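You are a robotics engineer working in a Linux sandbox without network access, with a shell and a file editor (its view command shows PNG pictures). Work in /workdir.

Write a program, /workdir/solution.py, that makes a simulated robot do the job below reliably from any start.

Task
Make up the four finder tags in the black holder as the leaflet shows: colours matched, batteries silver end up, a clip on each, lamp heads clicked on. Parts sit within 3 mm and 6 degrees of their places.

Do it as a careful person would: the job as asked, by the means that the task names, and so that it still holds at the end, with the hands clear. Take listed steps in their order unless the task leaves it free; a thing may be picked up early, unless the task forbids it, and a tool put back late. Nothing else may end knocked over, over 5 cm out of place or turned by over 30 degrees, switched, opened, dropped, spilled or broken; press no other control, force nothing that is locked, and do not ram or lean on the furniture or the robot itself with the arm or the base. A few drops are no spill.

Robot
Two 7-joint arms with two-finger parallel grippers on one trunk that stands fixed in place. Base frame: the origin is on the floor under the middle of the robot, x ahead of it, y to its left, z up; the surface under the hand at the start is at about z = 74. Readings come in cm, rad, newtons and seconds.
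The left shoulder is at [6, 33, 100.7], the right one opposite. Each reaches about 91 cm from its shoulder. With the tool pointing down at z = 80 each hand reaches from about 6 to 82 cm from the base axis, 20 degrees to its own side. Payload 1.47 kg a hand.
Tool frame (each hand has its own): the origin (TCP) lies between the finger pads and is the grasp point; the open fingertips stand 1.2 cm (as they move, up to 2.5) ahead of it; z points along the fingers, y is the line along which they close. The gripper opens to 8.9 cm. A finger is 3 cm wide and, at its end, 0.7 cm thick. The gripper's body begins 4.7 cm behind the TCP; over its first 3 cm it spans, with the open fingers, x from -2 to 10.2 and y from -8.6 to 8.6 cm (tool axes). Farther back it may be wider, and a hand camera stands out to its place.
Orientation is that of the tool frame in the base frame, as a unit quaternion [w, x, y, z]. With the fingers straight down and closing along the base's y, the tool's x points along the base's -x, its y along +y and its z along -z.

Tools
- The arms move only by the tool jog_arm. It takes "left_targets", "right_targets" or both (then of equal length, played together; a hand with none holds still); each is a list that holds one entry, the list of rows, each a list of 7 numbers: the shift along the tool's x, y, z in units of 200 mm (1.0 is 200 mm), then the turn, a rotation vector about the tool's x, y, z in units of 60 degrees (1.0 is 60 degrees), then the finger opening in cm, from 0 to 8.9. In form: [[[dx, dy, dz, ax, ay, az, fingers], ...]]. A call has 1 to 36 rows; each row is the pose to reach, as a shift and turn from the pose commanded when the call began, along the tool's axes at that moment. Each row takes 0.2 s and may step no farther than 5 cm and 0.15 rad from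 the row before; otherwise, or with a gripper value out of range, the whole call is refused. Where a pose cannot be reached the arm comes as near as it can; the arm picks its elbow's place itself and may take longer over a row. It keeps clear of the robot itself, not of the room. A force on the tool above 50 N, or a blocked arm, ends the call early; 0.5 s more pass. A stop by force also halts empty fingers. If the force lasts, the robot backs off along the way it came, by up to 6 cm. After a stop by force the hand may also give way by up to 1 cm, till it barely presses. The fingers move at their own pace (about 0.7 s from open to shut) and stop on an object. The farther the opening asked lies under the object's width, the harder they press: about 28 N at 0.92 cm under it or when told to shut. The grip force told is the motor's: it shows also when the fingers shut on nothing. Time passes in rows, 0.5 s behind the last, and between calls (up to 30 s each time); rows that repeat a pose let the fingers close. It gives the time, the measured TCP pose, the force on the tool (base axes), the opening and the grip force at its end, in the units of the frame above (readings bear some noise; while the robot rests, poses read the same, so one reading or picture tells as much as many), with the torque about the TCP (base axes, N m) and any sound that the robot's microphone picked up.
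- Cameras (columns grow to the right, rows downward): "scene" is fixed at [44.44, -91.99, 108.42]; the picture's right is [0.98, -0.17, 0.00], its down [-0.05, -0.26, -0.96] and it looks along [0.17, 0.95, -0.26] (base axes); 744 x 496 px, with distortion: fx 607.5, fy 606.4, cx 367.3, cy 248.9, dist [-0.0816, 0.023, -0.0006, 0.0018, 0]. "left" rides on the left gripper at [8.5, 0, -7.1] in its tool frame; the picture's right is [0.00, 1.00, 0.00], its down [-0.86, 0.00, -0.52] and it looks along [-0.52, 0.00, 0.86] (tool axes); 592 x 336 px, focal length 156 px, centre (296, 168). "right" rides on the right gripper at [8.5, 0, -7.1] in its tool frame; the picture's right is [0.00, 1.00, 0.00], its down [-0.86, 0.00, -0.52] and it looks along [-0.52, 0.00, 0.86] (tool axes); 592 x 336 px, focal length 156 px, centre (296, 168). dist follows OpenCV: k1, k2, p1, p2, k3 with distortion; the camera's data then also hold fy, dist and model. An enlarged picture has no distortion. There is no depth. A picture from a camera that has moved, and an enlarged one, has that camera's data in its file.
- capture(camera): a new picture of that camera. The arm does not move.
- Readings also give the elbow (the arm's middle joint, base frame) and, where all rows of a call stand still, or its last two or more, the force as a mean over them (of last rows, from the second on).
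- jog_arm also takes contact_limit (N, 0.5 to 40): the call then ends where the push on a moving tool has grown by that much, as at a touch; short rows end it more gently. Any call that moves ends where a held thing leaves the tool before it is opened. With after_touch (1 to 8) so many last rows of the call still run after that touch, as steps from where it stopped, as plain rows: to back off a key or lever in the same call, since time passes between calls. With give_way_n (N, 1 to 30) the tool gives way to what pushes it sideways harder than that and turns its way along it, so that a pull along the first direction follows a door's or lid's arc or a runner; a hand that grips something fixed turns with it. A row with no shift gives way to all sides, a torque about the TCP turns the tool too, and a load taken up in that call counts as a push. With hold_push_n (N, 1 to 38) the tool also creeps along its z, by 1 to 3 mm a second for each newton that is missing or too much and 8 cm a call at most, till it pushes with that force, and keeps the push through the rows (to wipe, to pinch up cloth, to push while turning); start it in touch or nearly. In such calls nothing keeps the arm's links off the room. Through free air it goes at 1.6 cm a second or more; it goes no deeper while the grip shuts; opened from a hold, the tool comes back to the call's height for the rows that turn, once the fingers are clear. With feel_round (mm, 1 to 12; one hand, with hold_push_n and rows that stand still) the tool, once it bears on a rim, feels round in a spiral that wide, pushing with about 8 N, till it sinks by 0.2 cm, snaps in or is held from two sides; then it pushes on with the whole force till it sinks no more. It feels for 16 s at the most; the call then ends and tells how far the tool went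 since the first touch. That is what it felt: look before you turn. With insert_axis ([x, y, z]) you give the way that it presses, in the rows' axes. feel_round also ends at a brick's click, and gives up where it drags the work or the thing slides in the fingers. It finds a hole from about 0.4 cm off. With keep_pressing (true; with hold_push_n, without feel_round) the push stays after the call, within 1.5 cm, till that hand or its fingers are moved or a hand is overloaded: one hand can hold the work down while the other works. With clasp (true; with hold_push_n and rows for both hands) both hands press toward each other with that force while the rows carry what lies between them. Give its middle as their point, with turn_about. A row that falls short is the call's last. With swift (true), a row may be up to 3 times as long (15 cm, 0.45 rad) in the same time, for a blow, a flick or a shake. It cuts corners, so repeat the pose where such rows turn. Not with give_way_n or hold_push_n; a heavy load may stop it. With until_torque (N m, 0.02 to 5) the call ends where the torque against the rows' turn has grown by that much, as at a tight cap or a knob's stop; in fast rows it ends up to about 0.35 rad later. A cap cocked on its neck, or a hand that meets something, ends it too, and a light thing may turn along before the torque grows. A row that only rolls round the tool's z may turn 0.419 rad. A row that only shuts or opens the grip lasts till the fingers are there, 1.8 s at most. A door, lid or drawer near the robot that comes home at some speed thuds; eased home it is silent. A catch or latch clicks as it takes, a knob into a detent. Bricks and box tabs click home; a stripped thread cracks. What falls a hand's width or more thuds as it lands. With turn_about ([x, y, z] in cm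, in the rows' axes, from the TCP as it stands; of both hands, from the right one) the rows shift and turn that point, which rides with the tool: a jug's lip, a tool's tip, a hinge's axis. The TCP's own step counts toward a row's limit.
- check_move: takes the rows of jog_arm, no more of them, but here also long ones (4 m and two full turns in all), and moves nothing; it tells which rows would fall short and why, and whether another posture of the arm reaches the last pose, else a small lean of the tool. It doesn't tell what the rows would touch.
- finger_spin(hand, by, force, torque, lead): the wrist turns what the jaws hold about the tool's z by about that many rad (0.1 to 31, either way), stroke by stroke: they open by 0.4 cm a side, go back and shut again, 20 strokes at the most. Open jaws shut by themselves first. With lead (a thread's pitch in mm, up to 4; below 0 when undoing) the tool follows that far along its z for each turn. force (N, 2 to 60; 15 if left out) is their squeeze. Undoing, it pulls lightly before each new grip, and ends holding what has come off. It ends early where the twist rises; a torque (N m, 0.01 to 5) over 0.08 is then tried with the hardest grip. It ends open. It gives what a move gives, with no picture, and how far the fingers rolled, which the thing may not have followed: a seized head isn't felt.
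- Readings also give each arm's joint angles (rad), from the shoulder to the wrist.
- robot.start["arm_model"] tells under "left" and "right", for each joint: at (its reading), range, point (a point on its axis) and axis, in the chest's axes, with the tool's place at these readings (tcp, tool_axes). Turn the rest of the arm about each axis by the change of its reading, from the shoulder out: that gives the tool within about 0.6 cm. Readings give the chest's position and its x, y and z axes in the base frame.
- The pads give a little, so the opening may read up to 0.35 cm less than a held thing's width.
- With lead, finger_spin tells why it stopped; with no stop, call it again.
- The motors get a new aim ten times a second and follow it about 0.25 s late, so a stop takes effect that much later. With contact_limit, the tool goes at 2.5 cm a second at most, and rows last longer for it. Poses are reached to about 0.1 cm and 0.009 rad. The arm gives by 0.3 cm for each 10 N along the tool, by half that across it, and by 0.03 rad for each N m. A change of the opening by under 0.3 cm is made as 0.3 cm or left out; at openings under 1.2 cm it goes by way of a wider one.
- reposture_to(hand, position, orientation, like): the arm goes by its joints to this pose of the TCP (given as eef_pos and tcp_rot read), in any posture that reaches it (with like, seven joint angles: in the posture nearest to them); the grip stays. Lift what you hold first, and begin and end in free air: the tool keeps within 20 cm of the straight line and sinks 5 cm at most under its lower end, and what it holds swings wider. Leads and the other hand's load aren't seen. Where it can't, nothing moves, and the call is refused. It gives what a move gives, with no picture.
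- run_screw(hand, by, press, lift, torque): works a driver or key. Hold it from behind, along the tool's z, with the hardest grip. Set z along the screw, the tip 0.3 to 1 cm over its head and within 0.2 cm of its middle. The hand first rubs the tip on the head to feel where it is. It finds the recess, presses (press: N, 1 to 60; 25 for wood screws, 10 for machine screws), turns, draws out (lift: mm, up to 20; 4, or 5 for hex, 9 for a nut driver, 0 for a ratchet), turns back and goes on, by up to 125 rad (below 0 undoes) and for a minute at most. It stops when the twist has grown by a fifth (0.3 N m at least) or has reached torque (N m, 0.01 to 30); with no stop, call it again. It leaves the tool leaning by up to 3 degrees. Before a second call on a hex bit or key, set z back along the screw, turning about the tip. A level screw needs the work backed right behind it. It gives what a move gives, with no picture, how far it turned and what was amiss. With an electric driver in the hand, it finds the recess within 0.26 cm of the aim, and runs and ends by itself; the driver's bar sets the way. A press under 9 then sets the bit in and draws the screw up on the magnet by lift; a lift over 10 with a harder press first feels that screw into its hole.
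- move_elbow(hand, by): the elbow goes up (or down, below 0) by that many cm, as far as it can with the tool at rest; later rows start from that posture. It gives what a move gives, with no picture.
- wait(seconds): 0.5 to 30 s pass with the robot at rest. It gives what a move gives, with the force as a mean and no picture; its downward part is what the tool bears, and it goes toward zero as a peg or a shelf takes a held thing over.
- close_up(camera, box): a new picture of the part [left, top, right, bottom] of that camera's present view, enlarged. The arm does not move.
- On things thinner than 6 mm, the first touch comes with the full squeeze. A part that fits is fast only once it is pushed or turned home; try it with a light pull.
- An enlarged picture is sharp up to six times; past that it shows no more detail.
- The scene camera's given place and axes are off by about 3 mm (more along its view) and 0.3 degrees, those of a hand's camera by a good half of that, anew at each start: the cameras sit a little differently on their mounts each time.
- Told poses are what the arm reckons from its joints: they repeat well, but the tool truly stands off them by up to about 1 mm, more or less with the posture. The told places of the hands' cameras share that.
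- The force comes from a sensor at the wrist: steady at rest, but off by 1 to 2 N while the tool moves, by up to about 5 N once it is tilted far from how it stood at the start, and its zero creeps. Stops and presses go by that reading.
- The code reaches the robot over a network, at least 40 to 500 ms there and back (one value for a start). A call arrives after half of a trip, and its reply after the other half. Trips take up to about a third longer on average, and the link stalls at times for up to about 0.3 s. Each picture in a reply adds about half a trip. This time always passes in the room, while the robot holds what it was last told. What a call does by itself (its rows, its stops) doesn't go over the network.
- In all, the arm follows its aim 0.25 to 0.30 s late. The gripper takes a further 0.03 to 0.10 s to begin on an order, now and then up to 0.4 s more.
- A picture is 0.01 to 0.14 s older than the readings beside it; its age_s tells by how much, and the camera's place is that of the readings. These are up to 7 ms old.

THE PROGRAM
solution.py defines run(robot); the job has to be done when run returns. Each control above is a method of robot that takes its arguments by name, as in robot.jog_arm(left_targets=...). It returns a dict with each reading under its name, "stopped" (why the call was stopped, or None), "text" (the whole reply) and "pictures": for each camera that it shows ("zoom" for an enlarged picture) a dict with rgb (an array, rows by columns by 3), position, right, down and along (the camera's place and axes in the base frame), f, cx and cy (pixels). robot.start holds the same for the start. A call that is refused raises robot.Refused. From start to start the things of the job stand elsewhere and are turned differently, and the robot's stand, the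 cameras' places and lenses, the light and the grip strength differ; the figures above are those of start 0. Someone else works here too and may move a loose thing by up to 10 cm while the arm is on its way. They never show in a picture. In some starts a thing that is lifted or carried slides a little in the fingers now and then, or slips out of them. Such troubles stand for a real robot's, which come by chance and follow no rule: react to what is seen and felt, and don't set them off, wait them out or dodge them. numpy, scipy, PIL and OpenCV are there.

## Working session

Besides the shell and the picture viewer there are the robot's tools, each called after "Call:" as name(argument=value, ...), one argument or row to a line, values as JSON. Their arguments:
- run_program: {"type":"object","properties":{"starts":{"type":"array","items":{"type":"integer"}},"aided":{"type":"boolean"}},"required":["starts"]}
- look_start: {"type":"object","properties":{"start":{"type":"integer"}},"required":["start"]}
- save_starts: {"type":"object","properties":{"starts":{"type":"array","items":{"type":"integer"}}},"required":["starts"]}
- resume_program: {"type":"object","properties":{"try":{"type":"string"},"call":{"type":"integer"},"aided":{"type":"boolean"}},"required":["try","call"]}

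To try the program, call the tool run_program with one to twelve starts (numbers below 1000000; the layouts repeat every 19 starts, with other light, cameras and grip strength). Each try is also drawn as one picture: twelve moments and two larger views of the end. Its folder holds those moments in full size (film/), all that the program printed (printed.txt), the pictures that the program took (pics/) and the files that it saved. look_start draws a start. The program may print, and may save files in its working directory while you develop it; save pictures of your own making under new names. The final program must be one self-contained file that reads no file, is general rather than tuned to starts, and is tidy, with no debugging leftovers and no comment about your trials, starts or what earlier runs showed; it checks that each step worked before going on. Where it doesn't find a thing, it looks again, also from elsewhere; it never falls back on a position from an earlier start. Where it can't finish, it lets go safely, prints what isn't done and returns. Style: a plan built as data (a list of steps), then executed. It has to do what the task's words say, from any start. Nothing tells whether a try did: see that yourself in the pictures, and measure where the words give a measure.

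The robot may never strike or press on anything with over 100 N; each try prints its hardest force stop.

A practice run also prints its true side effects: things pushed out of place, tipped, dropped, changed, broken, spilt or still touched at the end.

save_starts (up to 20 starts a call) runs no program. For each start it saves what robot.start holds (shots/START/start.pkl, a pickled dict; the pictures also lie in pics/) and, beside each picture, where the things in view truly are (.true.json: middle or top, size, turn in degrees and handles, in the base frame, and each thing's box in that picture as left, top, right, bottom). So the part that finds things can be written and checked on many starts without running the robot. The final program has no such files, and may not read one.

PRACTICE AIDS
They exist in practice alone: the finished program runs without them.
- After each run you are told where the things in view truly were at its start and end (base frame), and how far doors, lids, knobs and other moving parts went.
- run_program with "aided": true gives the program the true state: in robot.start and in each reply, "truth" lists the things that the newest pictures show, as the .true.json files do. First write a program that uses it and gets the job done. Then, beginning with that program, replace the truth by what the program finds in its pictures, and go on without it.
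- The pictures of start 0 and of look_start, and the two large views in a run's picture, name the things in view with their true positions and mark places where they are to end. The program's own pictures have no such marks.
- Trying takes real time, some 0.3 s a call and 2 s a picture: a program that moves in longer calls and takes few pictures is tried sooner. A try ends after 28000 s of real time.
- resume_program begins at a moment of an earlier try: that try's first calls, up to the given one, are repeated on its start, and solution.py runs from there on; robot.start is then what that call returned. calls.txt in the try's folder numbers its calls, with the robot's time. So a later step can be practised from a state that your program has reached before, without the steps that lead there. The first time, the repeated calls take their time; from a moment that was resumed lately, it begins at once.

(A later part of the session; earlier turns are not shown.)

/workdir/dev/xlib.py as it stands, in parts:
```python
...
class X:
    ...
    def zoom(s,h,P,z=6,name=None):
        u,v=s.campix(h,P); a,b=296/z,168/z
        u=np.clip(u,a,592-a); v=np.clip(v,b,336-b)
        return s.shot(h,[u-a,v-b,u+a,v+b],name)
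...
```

View /workdir/tmp/show.png

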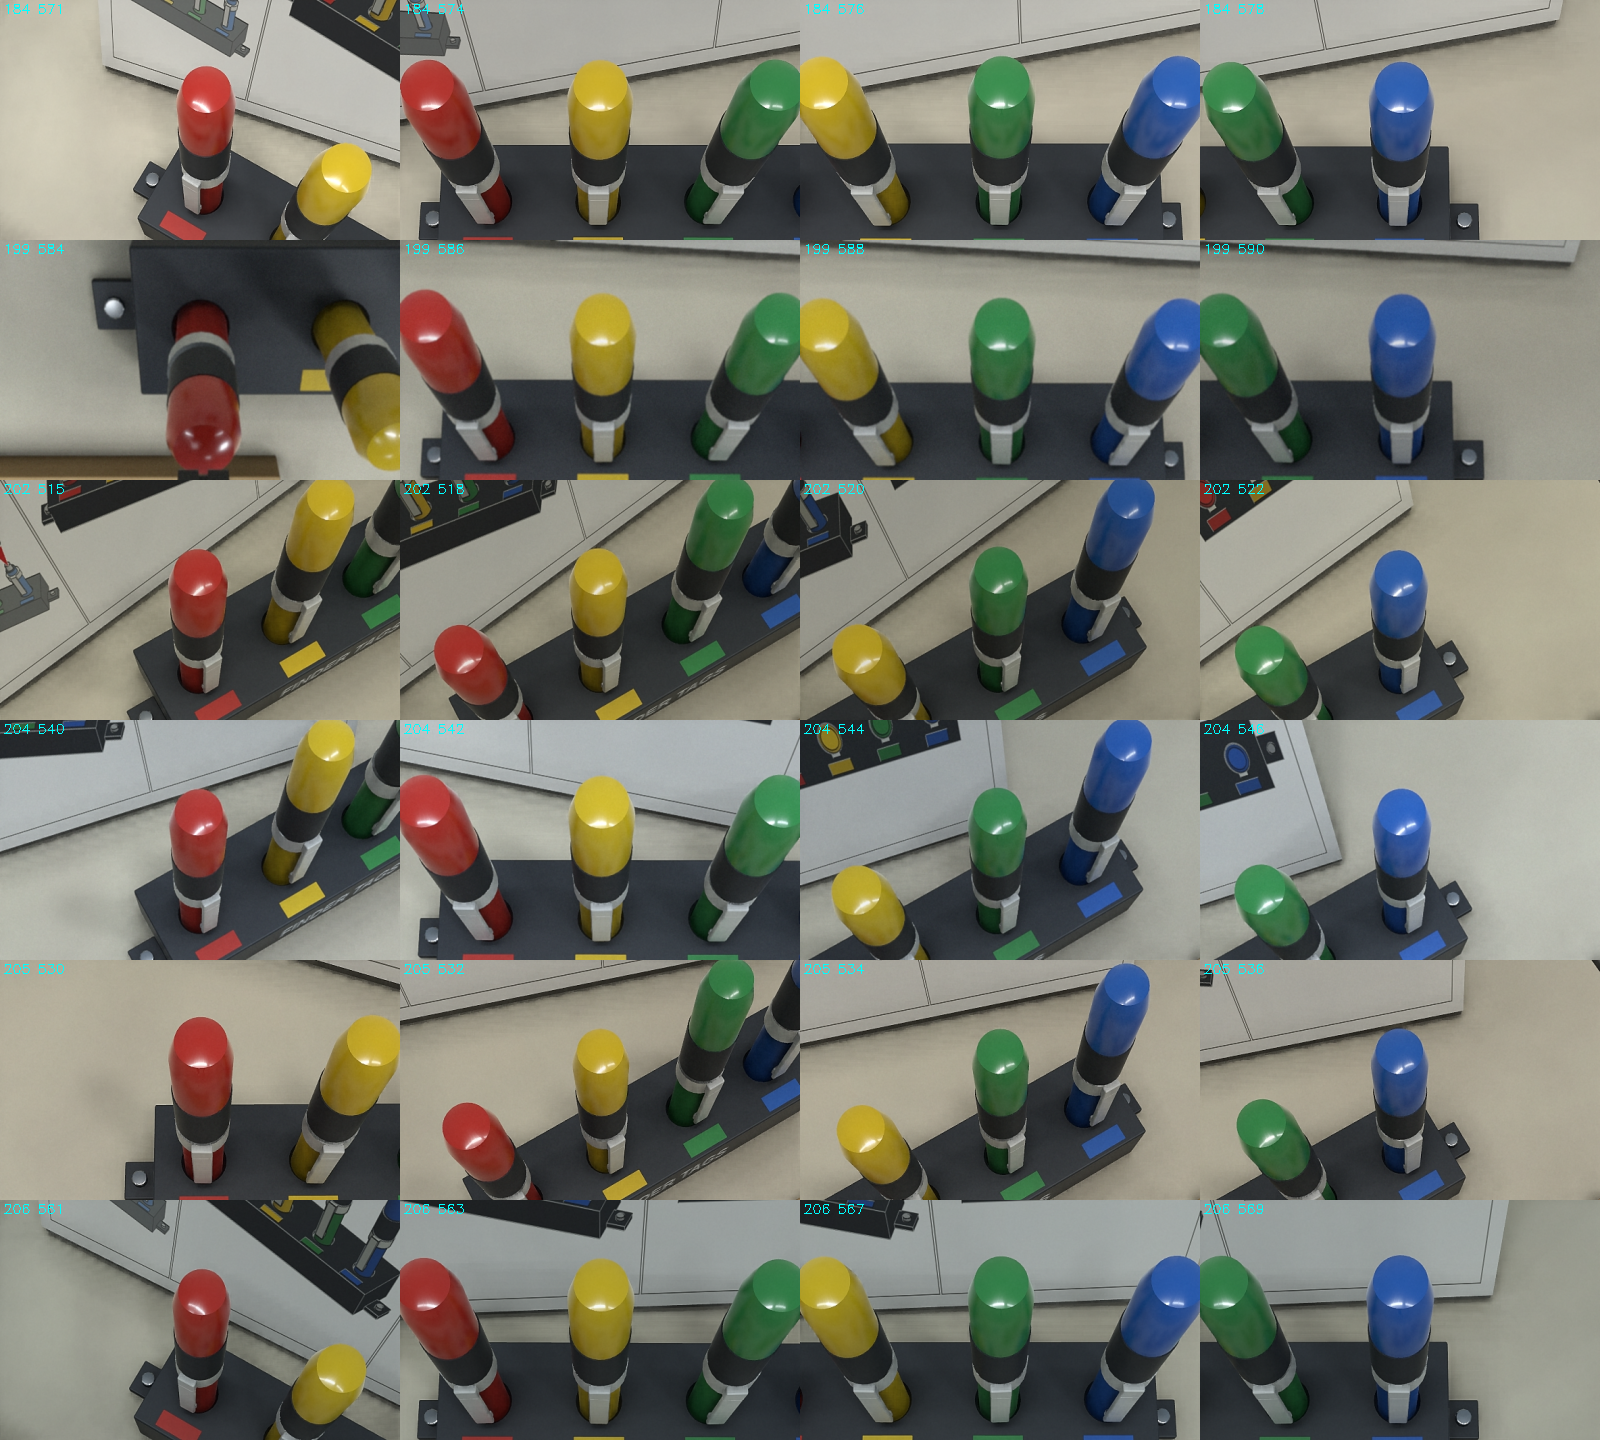

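View /workdir/runs/046_start184/film.png

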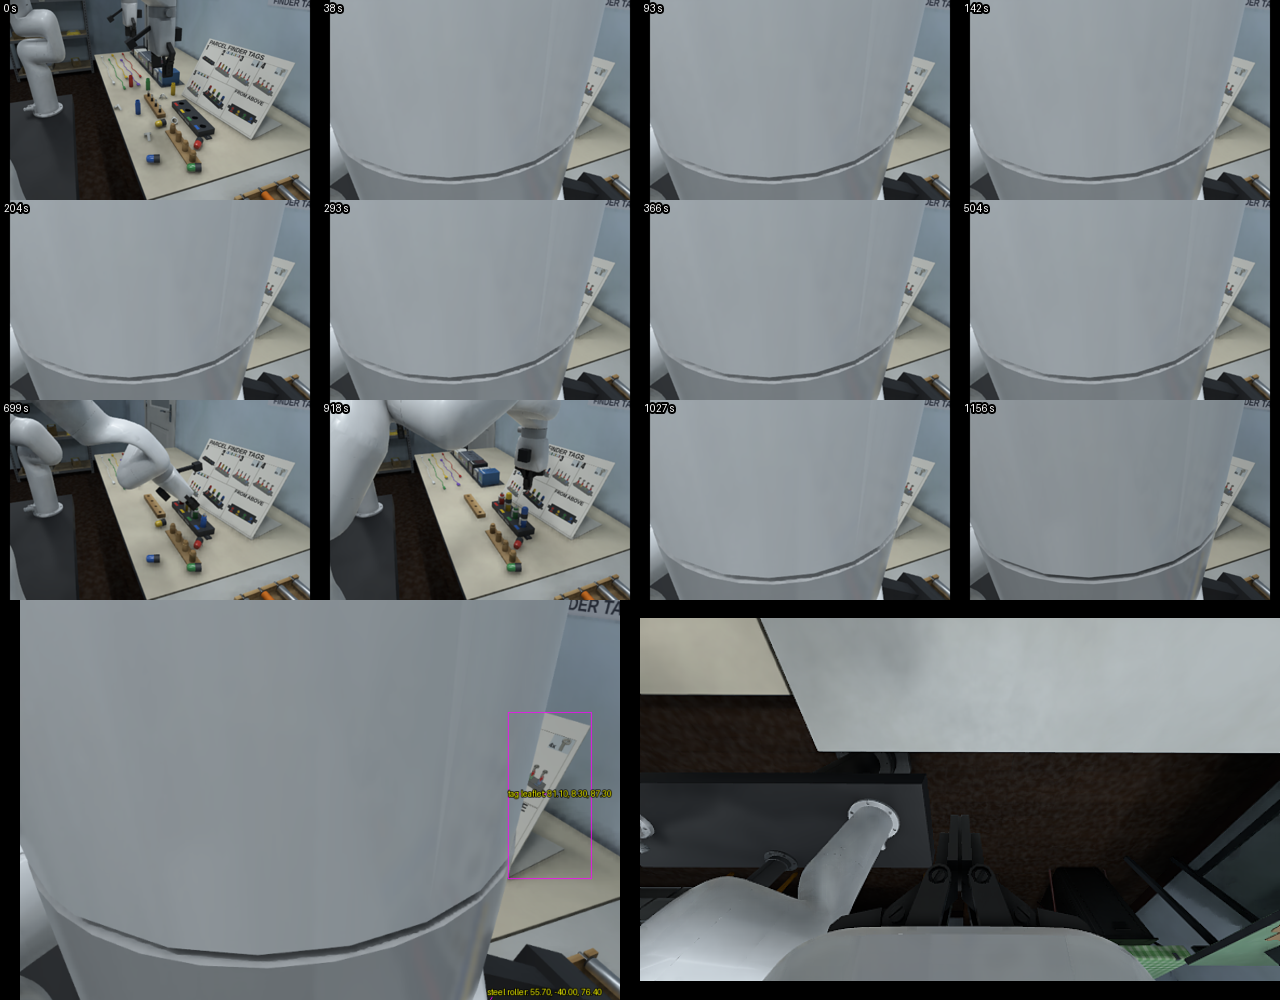

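```bash
cd /workdir && python - <<'E'
import glob,cv2,json,numpy as np
from PIL import Image
for s in [184,202]:
    fs=sorted(glob.glob(f'runs/046_start{s}/pics/*.png'))
    print(s,len(fs),[f.split('/')[-1][:-4] for f in fs])
E
grep -n "^def \|^PLAN\|^    (" solution.py | tail -70
```

```text
184 190 ['000_left', '000_right', '000_scene', '008_zoom', '009_zoom', '011_zoom', '012_left', '015_zoom', '016_left', '019_zoom', '021_zoom', '022_left', '025_zoom', '029_zoom', '031_zoom', '032_left', '036_left', '037_zoom', '041_zoom', '044_zoom', '047_zoom', '048_zoom', '052_zoom', '063_zoom', '066_left', '067_zoom', '070_zoom', '073_zoom', '075_zoom', '076_zoom', '080_zoom', '088_zoom', '091_left', '092_zoom', '095_zoom', '097_zoom', '100_zoom', '101_zoom', '104_zoom', '114_zoom', '116_left', '117_zoom', '121_zoom', '123_zoom', '125_zoom', '126_zoom', '130_zoom', '138_zoom', '140_left', '141_zoom', '145_zoom', '147_zoom', '149_zoom', '150_zoom', '154_zoom', '159_zoom', '162_left', '163_zoom', '166_zoom', '168_zoom', '170_zoom', '171_zoom', '175_zoom', '181_zoom', '183_left', '184_zoom', '187_zoom', '189_zoom', '192_zoom', '193_zoom', '196_zoom', '206_zoom', '208_left', '209_zoom', '212_zoom', '214_zoom', '217_zoom', '218_zoom', '221_zoom', '226_zoom', '229_zoom', '233_zoom', '235_left', '236_zoom', '240_zoom', '242_zoom', '244_zoom', '245_zoom', '249_zoom', '257_zoom', '259_zoom', '262_zoom', '264_zoom', '266_zoom', '270_left', '271_zoom', '275_zoom', '277_zoom', '280_zoom', '281_zoom', '284_zoom', '294_zoom', '296_zoom', '298_zoom', '303_zoom', '305_zoom', '307_left', '308_zoom', '311_zoom', '313_zoom', '316_zoom', '317_zoom', '320_zoom', '325_zoom', '328_zoom', '330_zoom', '332_zoom', '334_zoom', '341_zoom', '342_zoom', '344_zoom', '345_right', '348_right', '349_zoom', '352_zoom',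 '354_zoom', '356_zoom', '357_zoom', '361_zoom', '368_zoom', '372_zoom', '374_zoom', '379_zoom', '381_zoom', '383_zoom', '385_zoom', '389_right', '390_zoom', '394_zoom', '396_zoom', '399_zoom', '400_zoom', '403_zoom', '414_zoom', '426_zoom', '428_right', '429_zoom', '432_zoom', '434_zoom', '438_zoom', '439_zoom', '442_zoom', '449_zoom', '458_zoom', '464_left', '465_zoom', '468_zoom', '470_zoom', '472_zoom', '478_zoom', '480_zoom', '483_left', '484_zoom', '487_zoom', '489_zoom', '491_zoom', '492_zoom', '495_zoom', '500_zoom', '509_zoom', '514_left', '515_zoom', '518_zoom', '521_zoom', '524_zoom', '532_zoom', '534_zoom', '536_left', '537_zoom', '541_zoom', '543_zoom', '545_zoom', '546_zoom', '549_zoom', '559_zoom', '567_zoom', '571_zoom', '574_zoom', '576_zoom', '578_zoom']
202 176 ['000_left', '000_right', '000_scene', '008_zoom', '009_zoom', '011_zoom', '012_left', '015_zoom', '016_left', '018_zoom', '021_zoom', '022_left', '024_zoom', '027_zoom', '029_zoom', '030_left', '034_left', '035_zoom', '039_zoom', '041_zoom', '044_zoom', '045_zoom', '049_zoom', '055_zoom', '058_left', '059_zoom', '062_zoom', '065_zoom', '067_zoom', '068_zoom', '072_zoom', '078_zoom', '081_left', '082_zoom', '085_zoom', '087_zoom', '090_zoom', '091_zoom', '094_zoom', '103_zoom', '106_left', '107_zoom', '110_zoom', '112_zoom', '115_zoom', '116_zoom', '119_zoom', '128_zoom', '130_left', '131_zoom', '134_zoom', '136_zoom', '139_zoom', '140_zoom', '143_zoom', '149_zoom', '151_left', '152_zoom', '156_zoom', '158_zoom', '160_zoom', '161_zoom', '164_zoom', '173_zoom', '176_left', '177_zoom', '180_zoom', '182_zoom', '184_zoom', '185_zoom', '189_zoom', '197_zoom', '200_left', '201_zoom', '204_zoom', '206_zoom', '208_zoom', '209_zoom', '213_zoom', '220_zoom', '222_zoom', '227_zoom', '229_left', '230_zoom',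 '233_zoom', '235_zoom', '238_zoom', '239_zoom', '242_zoom', '251_zoom', '253_zoom', '257_zoom', '260_zoom', '266_zoom', '267_zoom', '269_zoom', '270_right', '272_zoom', '275_right', '276_zoom', '279_zoom', '281_zoom', '283_zoom', '284_zoom', '287_zoom', '293_zoom', '295_zoom', '297_zoom', '300_zoom', '302_zoom', '306_right', '307_zoom', '310_zoom', '312_zoom', '315_zoom', '316_zoom', '319_zoom', '324_zoom', '326_zoom', '329_zoom', '331_zoom', '333_zoom', '335_right', '336_zoom', '339_zoom', '342_zoom', '344_zoom', '345_zoom', '348_zoom', '356_zoom', '359_zoom', '361_zoom', '365_zoom', '367_zoom', '369_zoom', '372_zoom', '377_left', '378_zoom', '381_zoom', '383_zoom', '386_zoom', '387_zoom', '391_zoom', '399_zoom', '407_zoom', '411_left', '412_zoom', '416_zoom', '418_zoom', '420_zoom', '421_zoom', '424_zoom', '431_zoom', '440_zoom', '442_left', '443_zoom', '446_zoom', '448_zoom', '450_zoom', '451_zoom', '454_zoom', '462_zoom', '475_zoom', '479_left', '480_zoom', '483_zoom', '485_zoom', '488_zoom', '489_zoom', '493_zoom', '500_zoom', '511_zoom', '515_zoom', '518_zoom', '520_zoom', '522_zoom']
31:def turn_vector(matrix):
35:def angle_between(a, b):
39:def pose(position=(0, 0, 0), rotation=None):
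47:def inverse(t):
51:def apply(t, points):
55:def shifted(t, shift):
59:def turned_about(t, point, vector):
64:def frame(z, x=EX):
72:def heading(angle):
76:def gap(a, b):
82:def between(a, b, share):
89:def line_samples(a, b, spacing):
94:def circle_samples(centre, radius, spacing):
101:def joined(pieces):
246:def rings(radius, heights, count):
251:def lattice(xs, ys, zs):
255:def outline(corners):
324:def resting(shape, down):
331:def headings(shape, rest, step):
379:def tip_reach(opening):
385:def hand_shape(opening):
401:def hand_points(opening):
408:def finger_marks(opening):
430:def log_colours(rgb, blur):
436:def paint_values(paint, other):
442:def disc(radius, cell):
446:def in_the_way(eye, middle, radius, things):
455:def unhidden(eye, points, things):
585:def edge_equations(view, shape, at, base, pivot, hiders, doubt):
605:def fit(shapes, views, start, spread, reach, others, held=False, pivot=None):
660:def paint_volume(views, paint, known, corner, cell, counts, ground):
675:def candidates(thing, views, rests, low, high, cell, known, peaks=1, ground=None):
703:def agreement(thing, at, views, known):
729:def shape_gap(shape, a, b):
735:def same_pose(shape, a, b, distance, angle):
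739:def judge(thing, views, start, spread, reach, known):
746:def best_fit(thing, views, starts, spread, reach, known):
751:def find_tail(clip, views, at, known):
766:def fit_closely(thing, view, spread, known):
774:def slides(shape, view, held, count=36):
803:def fit_held(shape, view, held, known, thorough):
820:def buried(shape, at, known):
828:def search(thing, views, rests, low, high, cell, spread, known, tries=6):
843:def all_rests(shape, table, step):
847:def all_leanings(shape, table):
856:def board_tops(known):
865:def pin_down(thing, views, spot, table, known, radius=1.8):
883:def spots_of(thing, views, low, high, level, ground, known):
1096:def depth_in(cells):
1209:def grip_at(lean, spin, anchor, across, depth, width):
1218:def bite(part, width, line):
1226:def lean_cost(lean):
1231:def round_grips(width, ends, heights, depths, least, enough):
1241:def ring_grips():
1262:def pinches(closing, width, faces):
1280:def clip_grips():
1285:def end_grips(length, depth):
1308:def spun(shape, at, step=15):
1316:def slant_cost(tools):
1323:def pick_options(part, terrain, arms, breadth):
1357:def best_setting(arm, held, width, goals, terrain, inertia=0.0):
1375:def best_move(options, goals, terrain, limit=np.inf):
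1393:def slideways(part, others, ground):
1408:def pushes_by(part, shift, cost, ground):
1422:def best_push(part, things, firm, ground, arms):
1449:def box_round(point, radius):
1799:def faces_handily(shape, at):
2468:PLAN = ([Step(Job.look_round)]
2477:def execute(job, plan):
2491:def run(robot):
```

```bash
cd /workdir && python - <<'E'
import glob,cv2,json,re,numpy as np
from PIL import Image
rows=[]
for s in [184,199,202,204,205,206]:
    fs=sorted(glob.glob(f'runs/046_start{s}/pics/*.png'))
    # wide pictures open each pick; the heads are the last picks
    wide=[i for i,f in enumerate(fs) if not f.endswith('zoom.png')]
    print(s,[fs[i].split('/')[-1][:-4] for i in wide[-9:]])
E
sed -n 2466,2500p solution.py
```

```text
184 ['307_left', '345_right', '348_right', '389_right', '428_right', '464_left', '483_left', '514_left', '536_left']
199 ['273_left', '297_left', '340_left', '378_left', '434_left', '460_right', '492_left', '522_left', '543_left']
202 ['229_left', '270_right', '275_right', '306_right', '335_right', '377_left', '411_left', '442_left', '479_left']
204 ['259_right', '296_right', '328_right', '360_right', '397_right', '431_left', '455_left', '477_left', '507_left']
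205 ['287_right', '324_left', '361_right', '395_right', '423_left', '447_left', '483_right', '504_right', '510_right']
206 ['291_right', '329_left', '362_left', '384_left', '427_left', '459_right', '492_right', '524_left', '530_left']

# A battery that has fallen over is taken last, so the batteries end at the red tag, which a level hand reaches best.
PLAN = ([Step(Job.look_round)]
        + [Step(Job.fit, BARRELS, colour) for colour in COLOURS]
        + [Step(Job.fit, BATTERIES, colour) for colour in reversed(COLOURS)]
        + [Step(Job.fit, CLIPS, colour) for colour in COLOURS]
        + [Step(Job.check, CLIPS, colour) for colour in COLOURS]
        + [Step(Job.fit, HEADS, colour) for colour in COLOURS]
        + [Step(Job.check, HEADS, colour) for colour in COLOURS])


def execute(job, plan):
    """Carry out the steps in order; one that is put off goes behind the others of its stage."""
    steps = list(plan)
    while steps:
        step = steps.pop(0)
        try:
            job.carry_out(step)
        except Later:
            stage = sum(other.action is step.action and other.kind is step.kind for other in steps)
            steps.insert(stage, step._replace(patient=False))
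        except Hopeless as reason:
            print(reason)


def run(robot):
    job = Job(robot)
    try:
        execute(job, PLAN)
    finally:
        job.withdraw()
        job.report()
```

```bash
cd /workdir && python - <<'E'
import glob,cv2,json,re,numpy as np
from PIL import Image
first={184:428,199:434,202:377,204:431,205:423,206:427}
rows=[]
for s,c in first.items():
    fs=[f for f in sorted(glob.glob(f'runs/046_start{s}/pics/*zoom.png')) if int(f.split('/')[-1][:3])<c][-5:]
    ims=[]
    for f in fs:
        im=cv2.resize(np.array(Image.open(f).convert('RGB')),(360,230),interpolation=cv2.INTER_AREA)
        cv2.putText(im,f"{s} {f.split('/')[-1][:3]}",(3,13),0,.45,(0,255,255),1); ims.append(im)
    rows.append(np.hstack(ims))
Image.fromarray(np.vstack(rows)).save('tmp/show.png')
E
```

```text
(no output)
```

View /workdir/tmp/show.png

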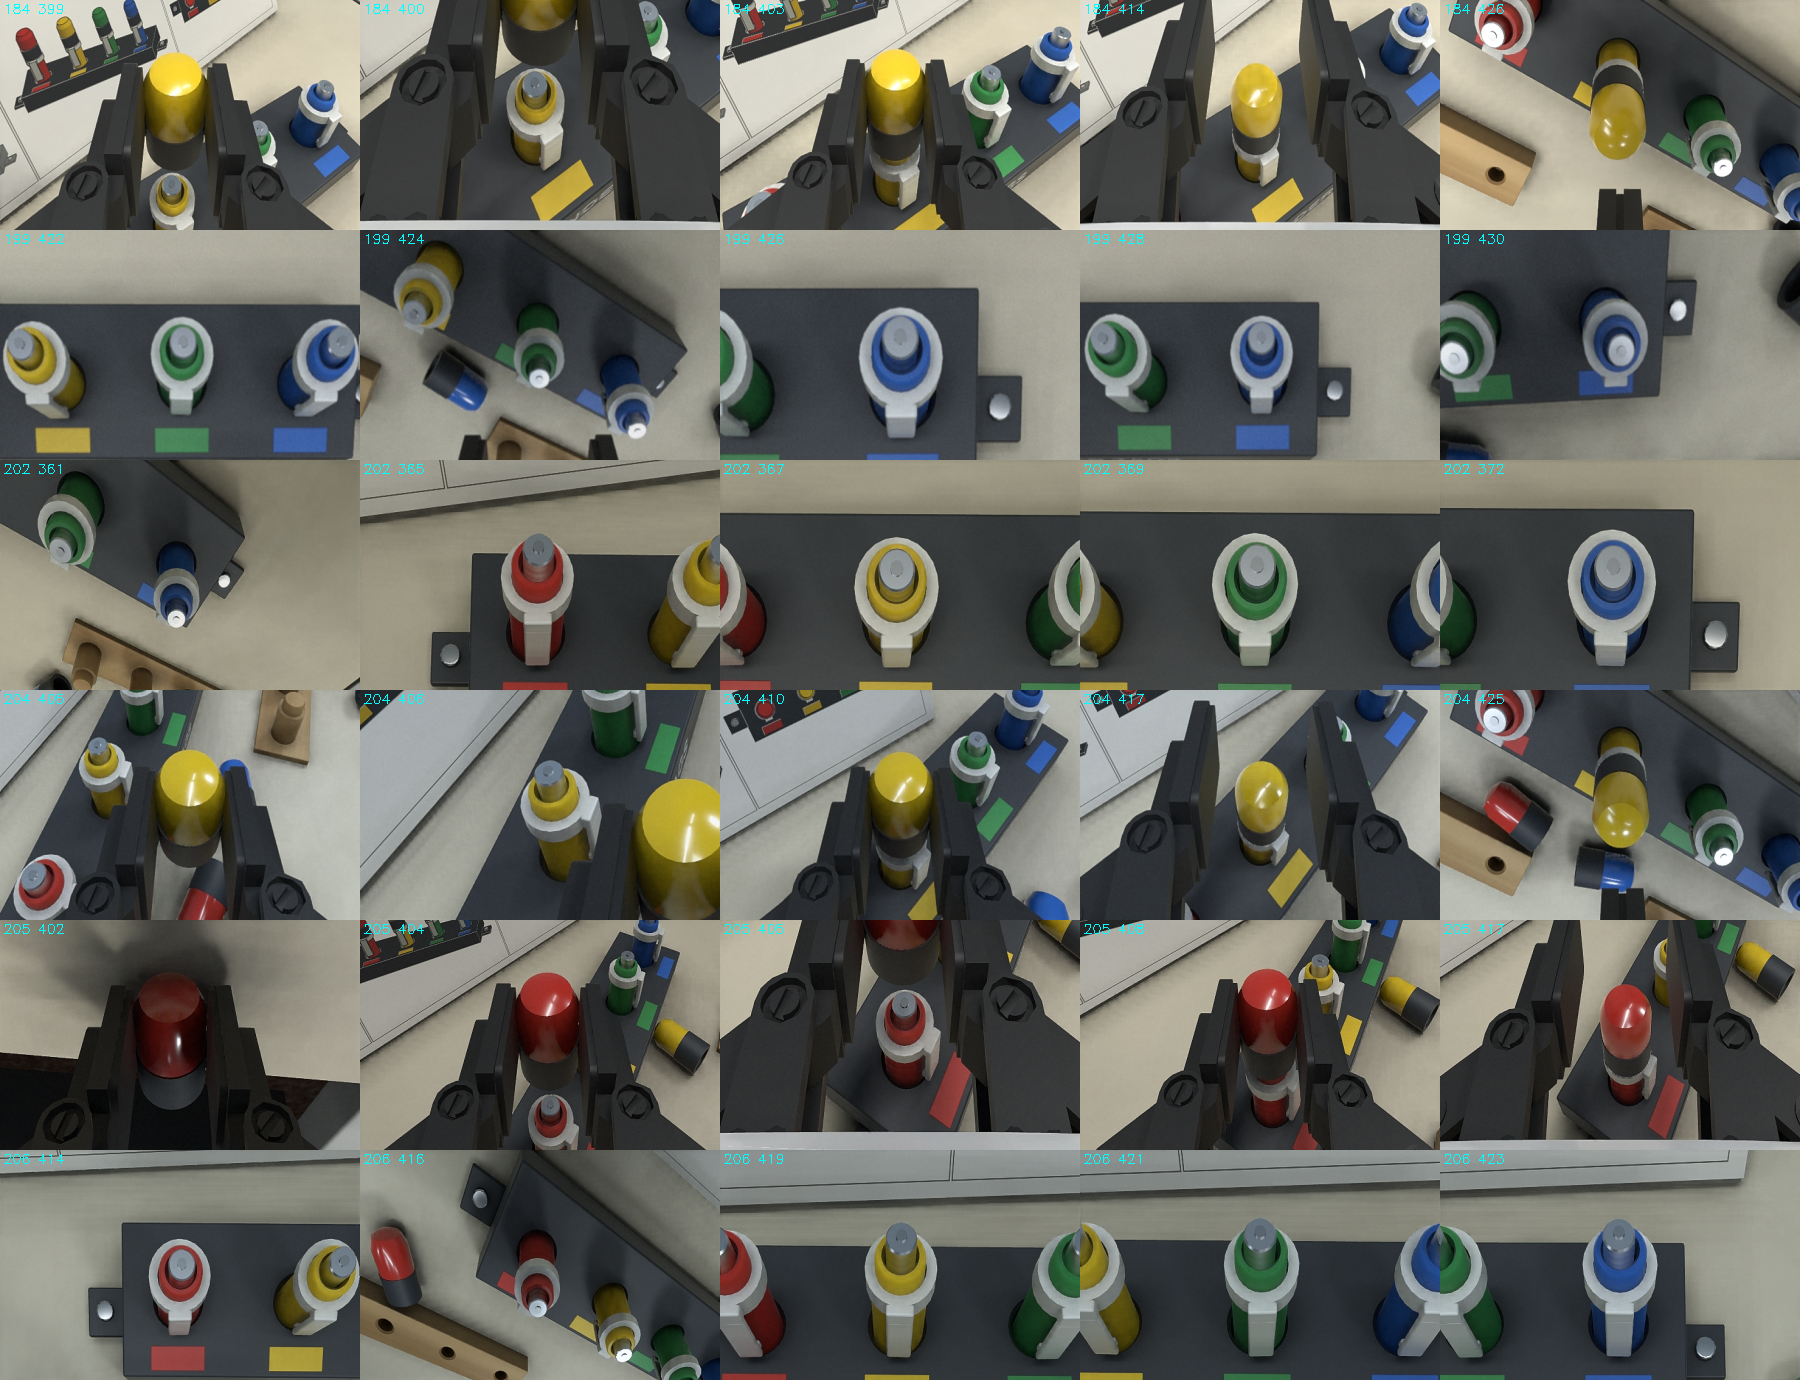

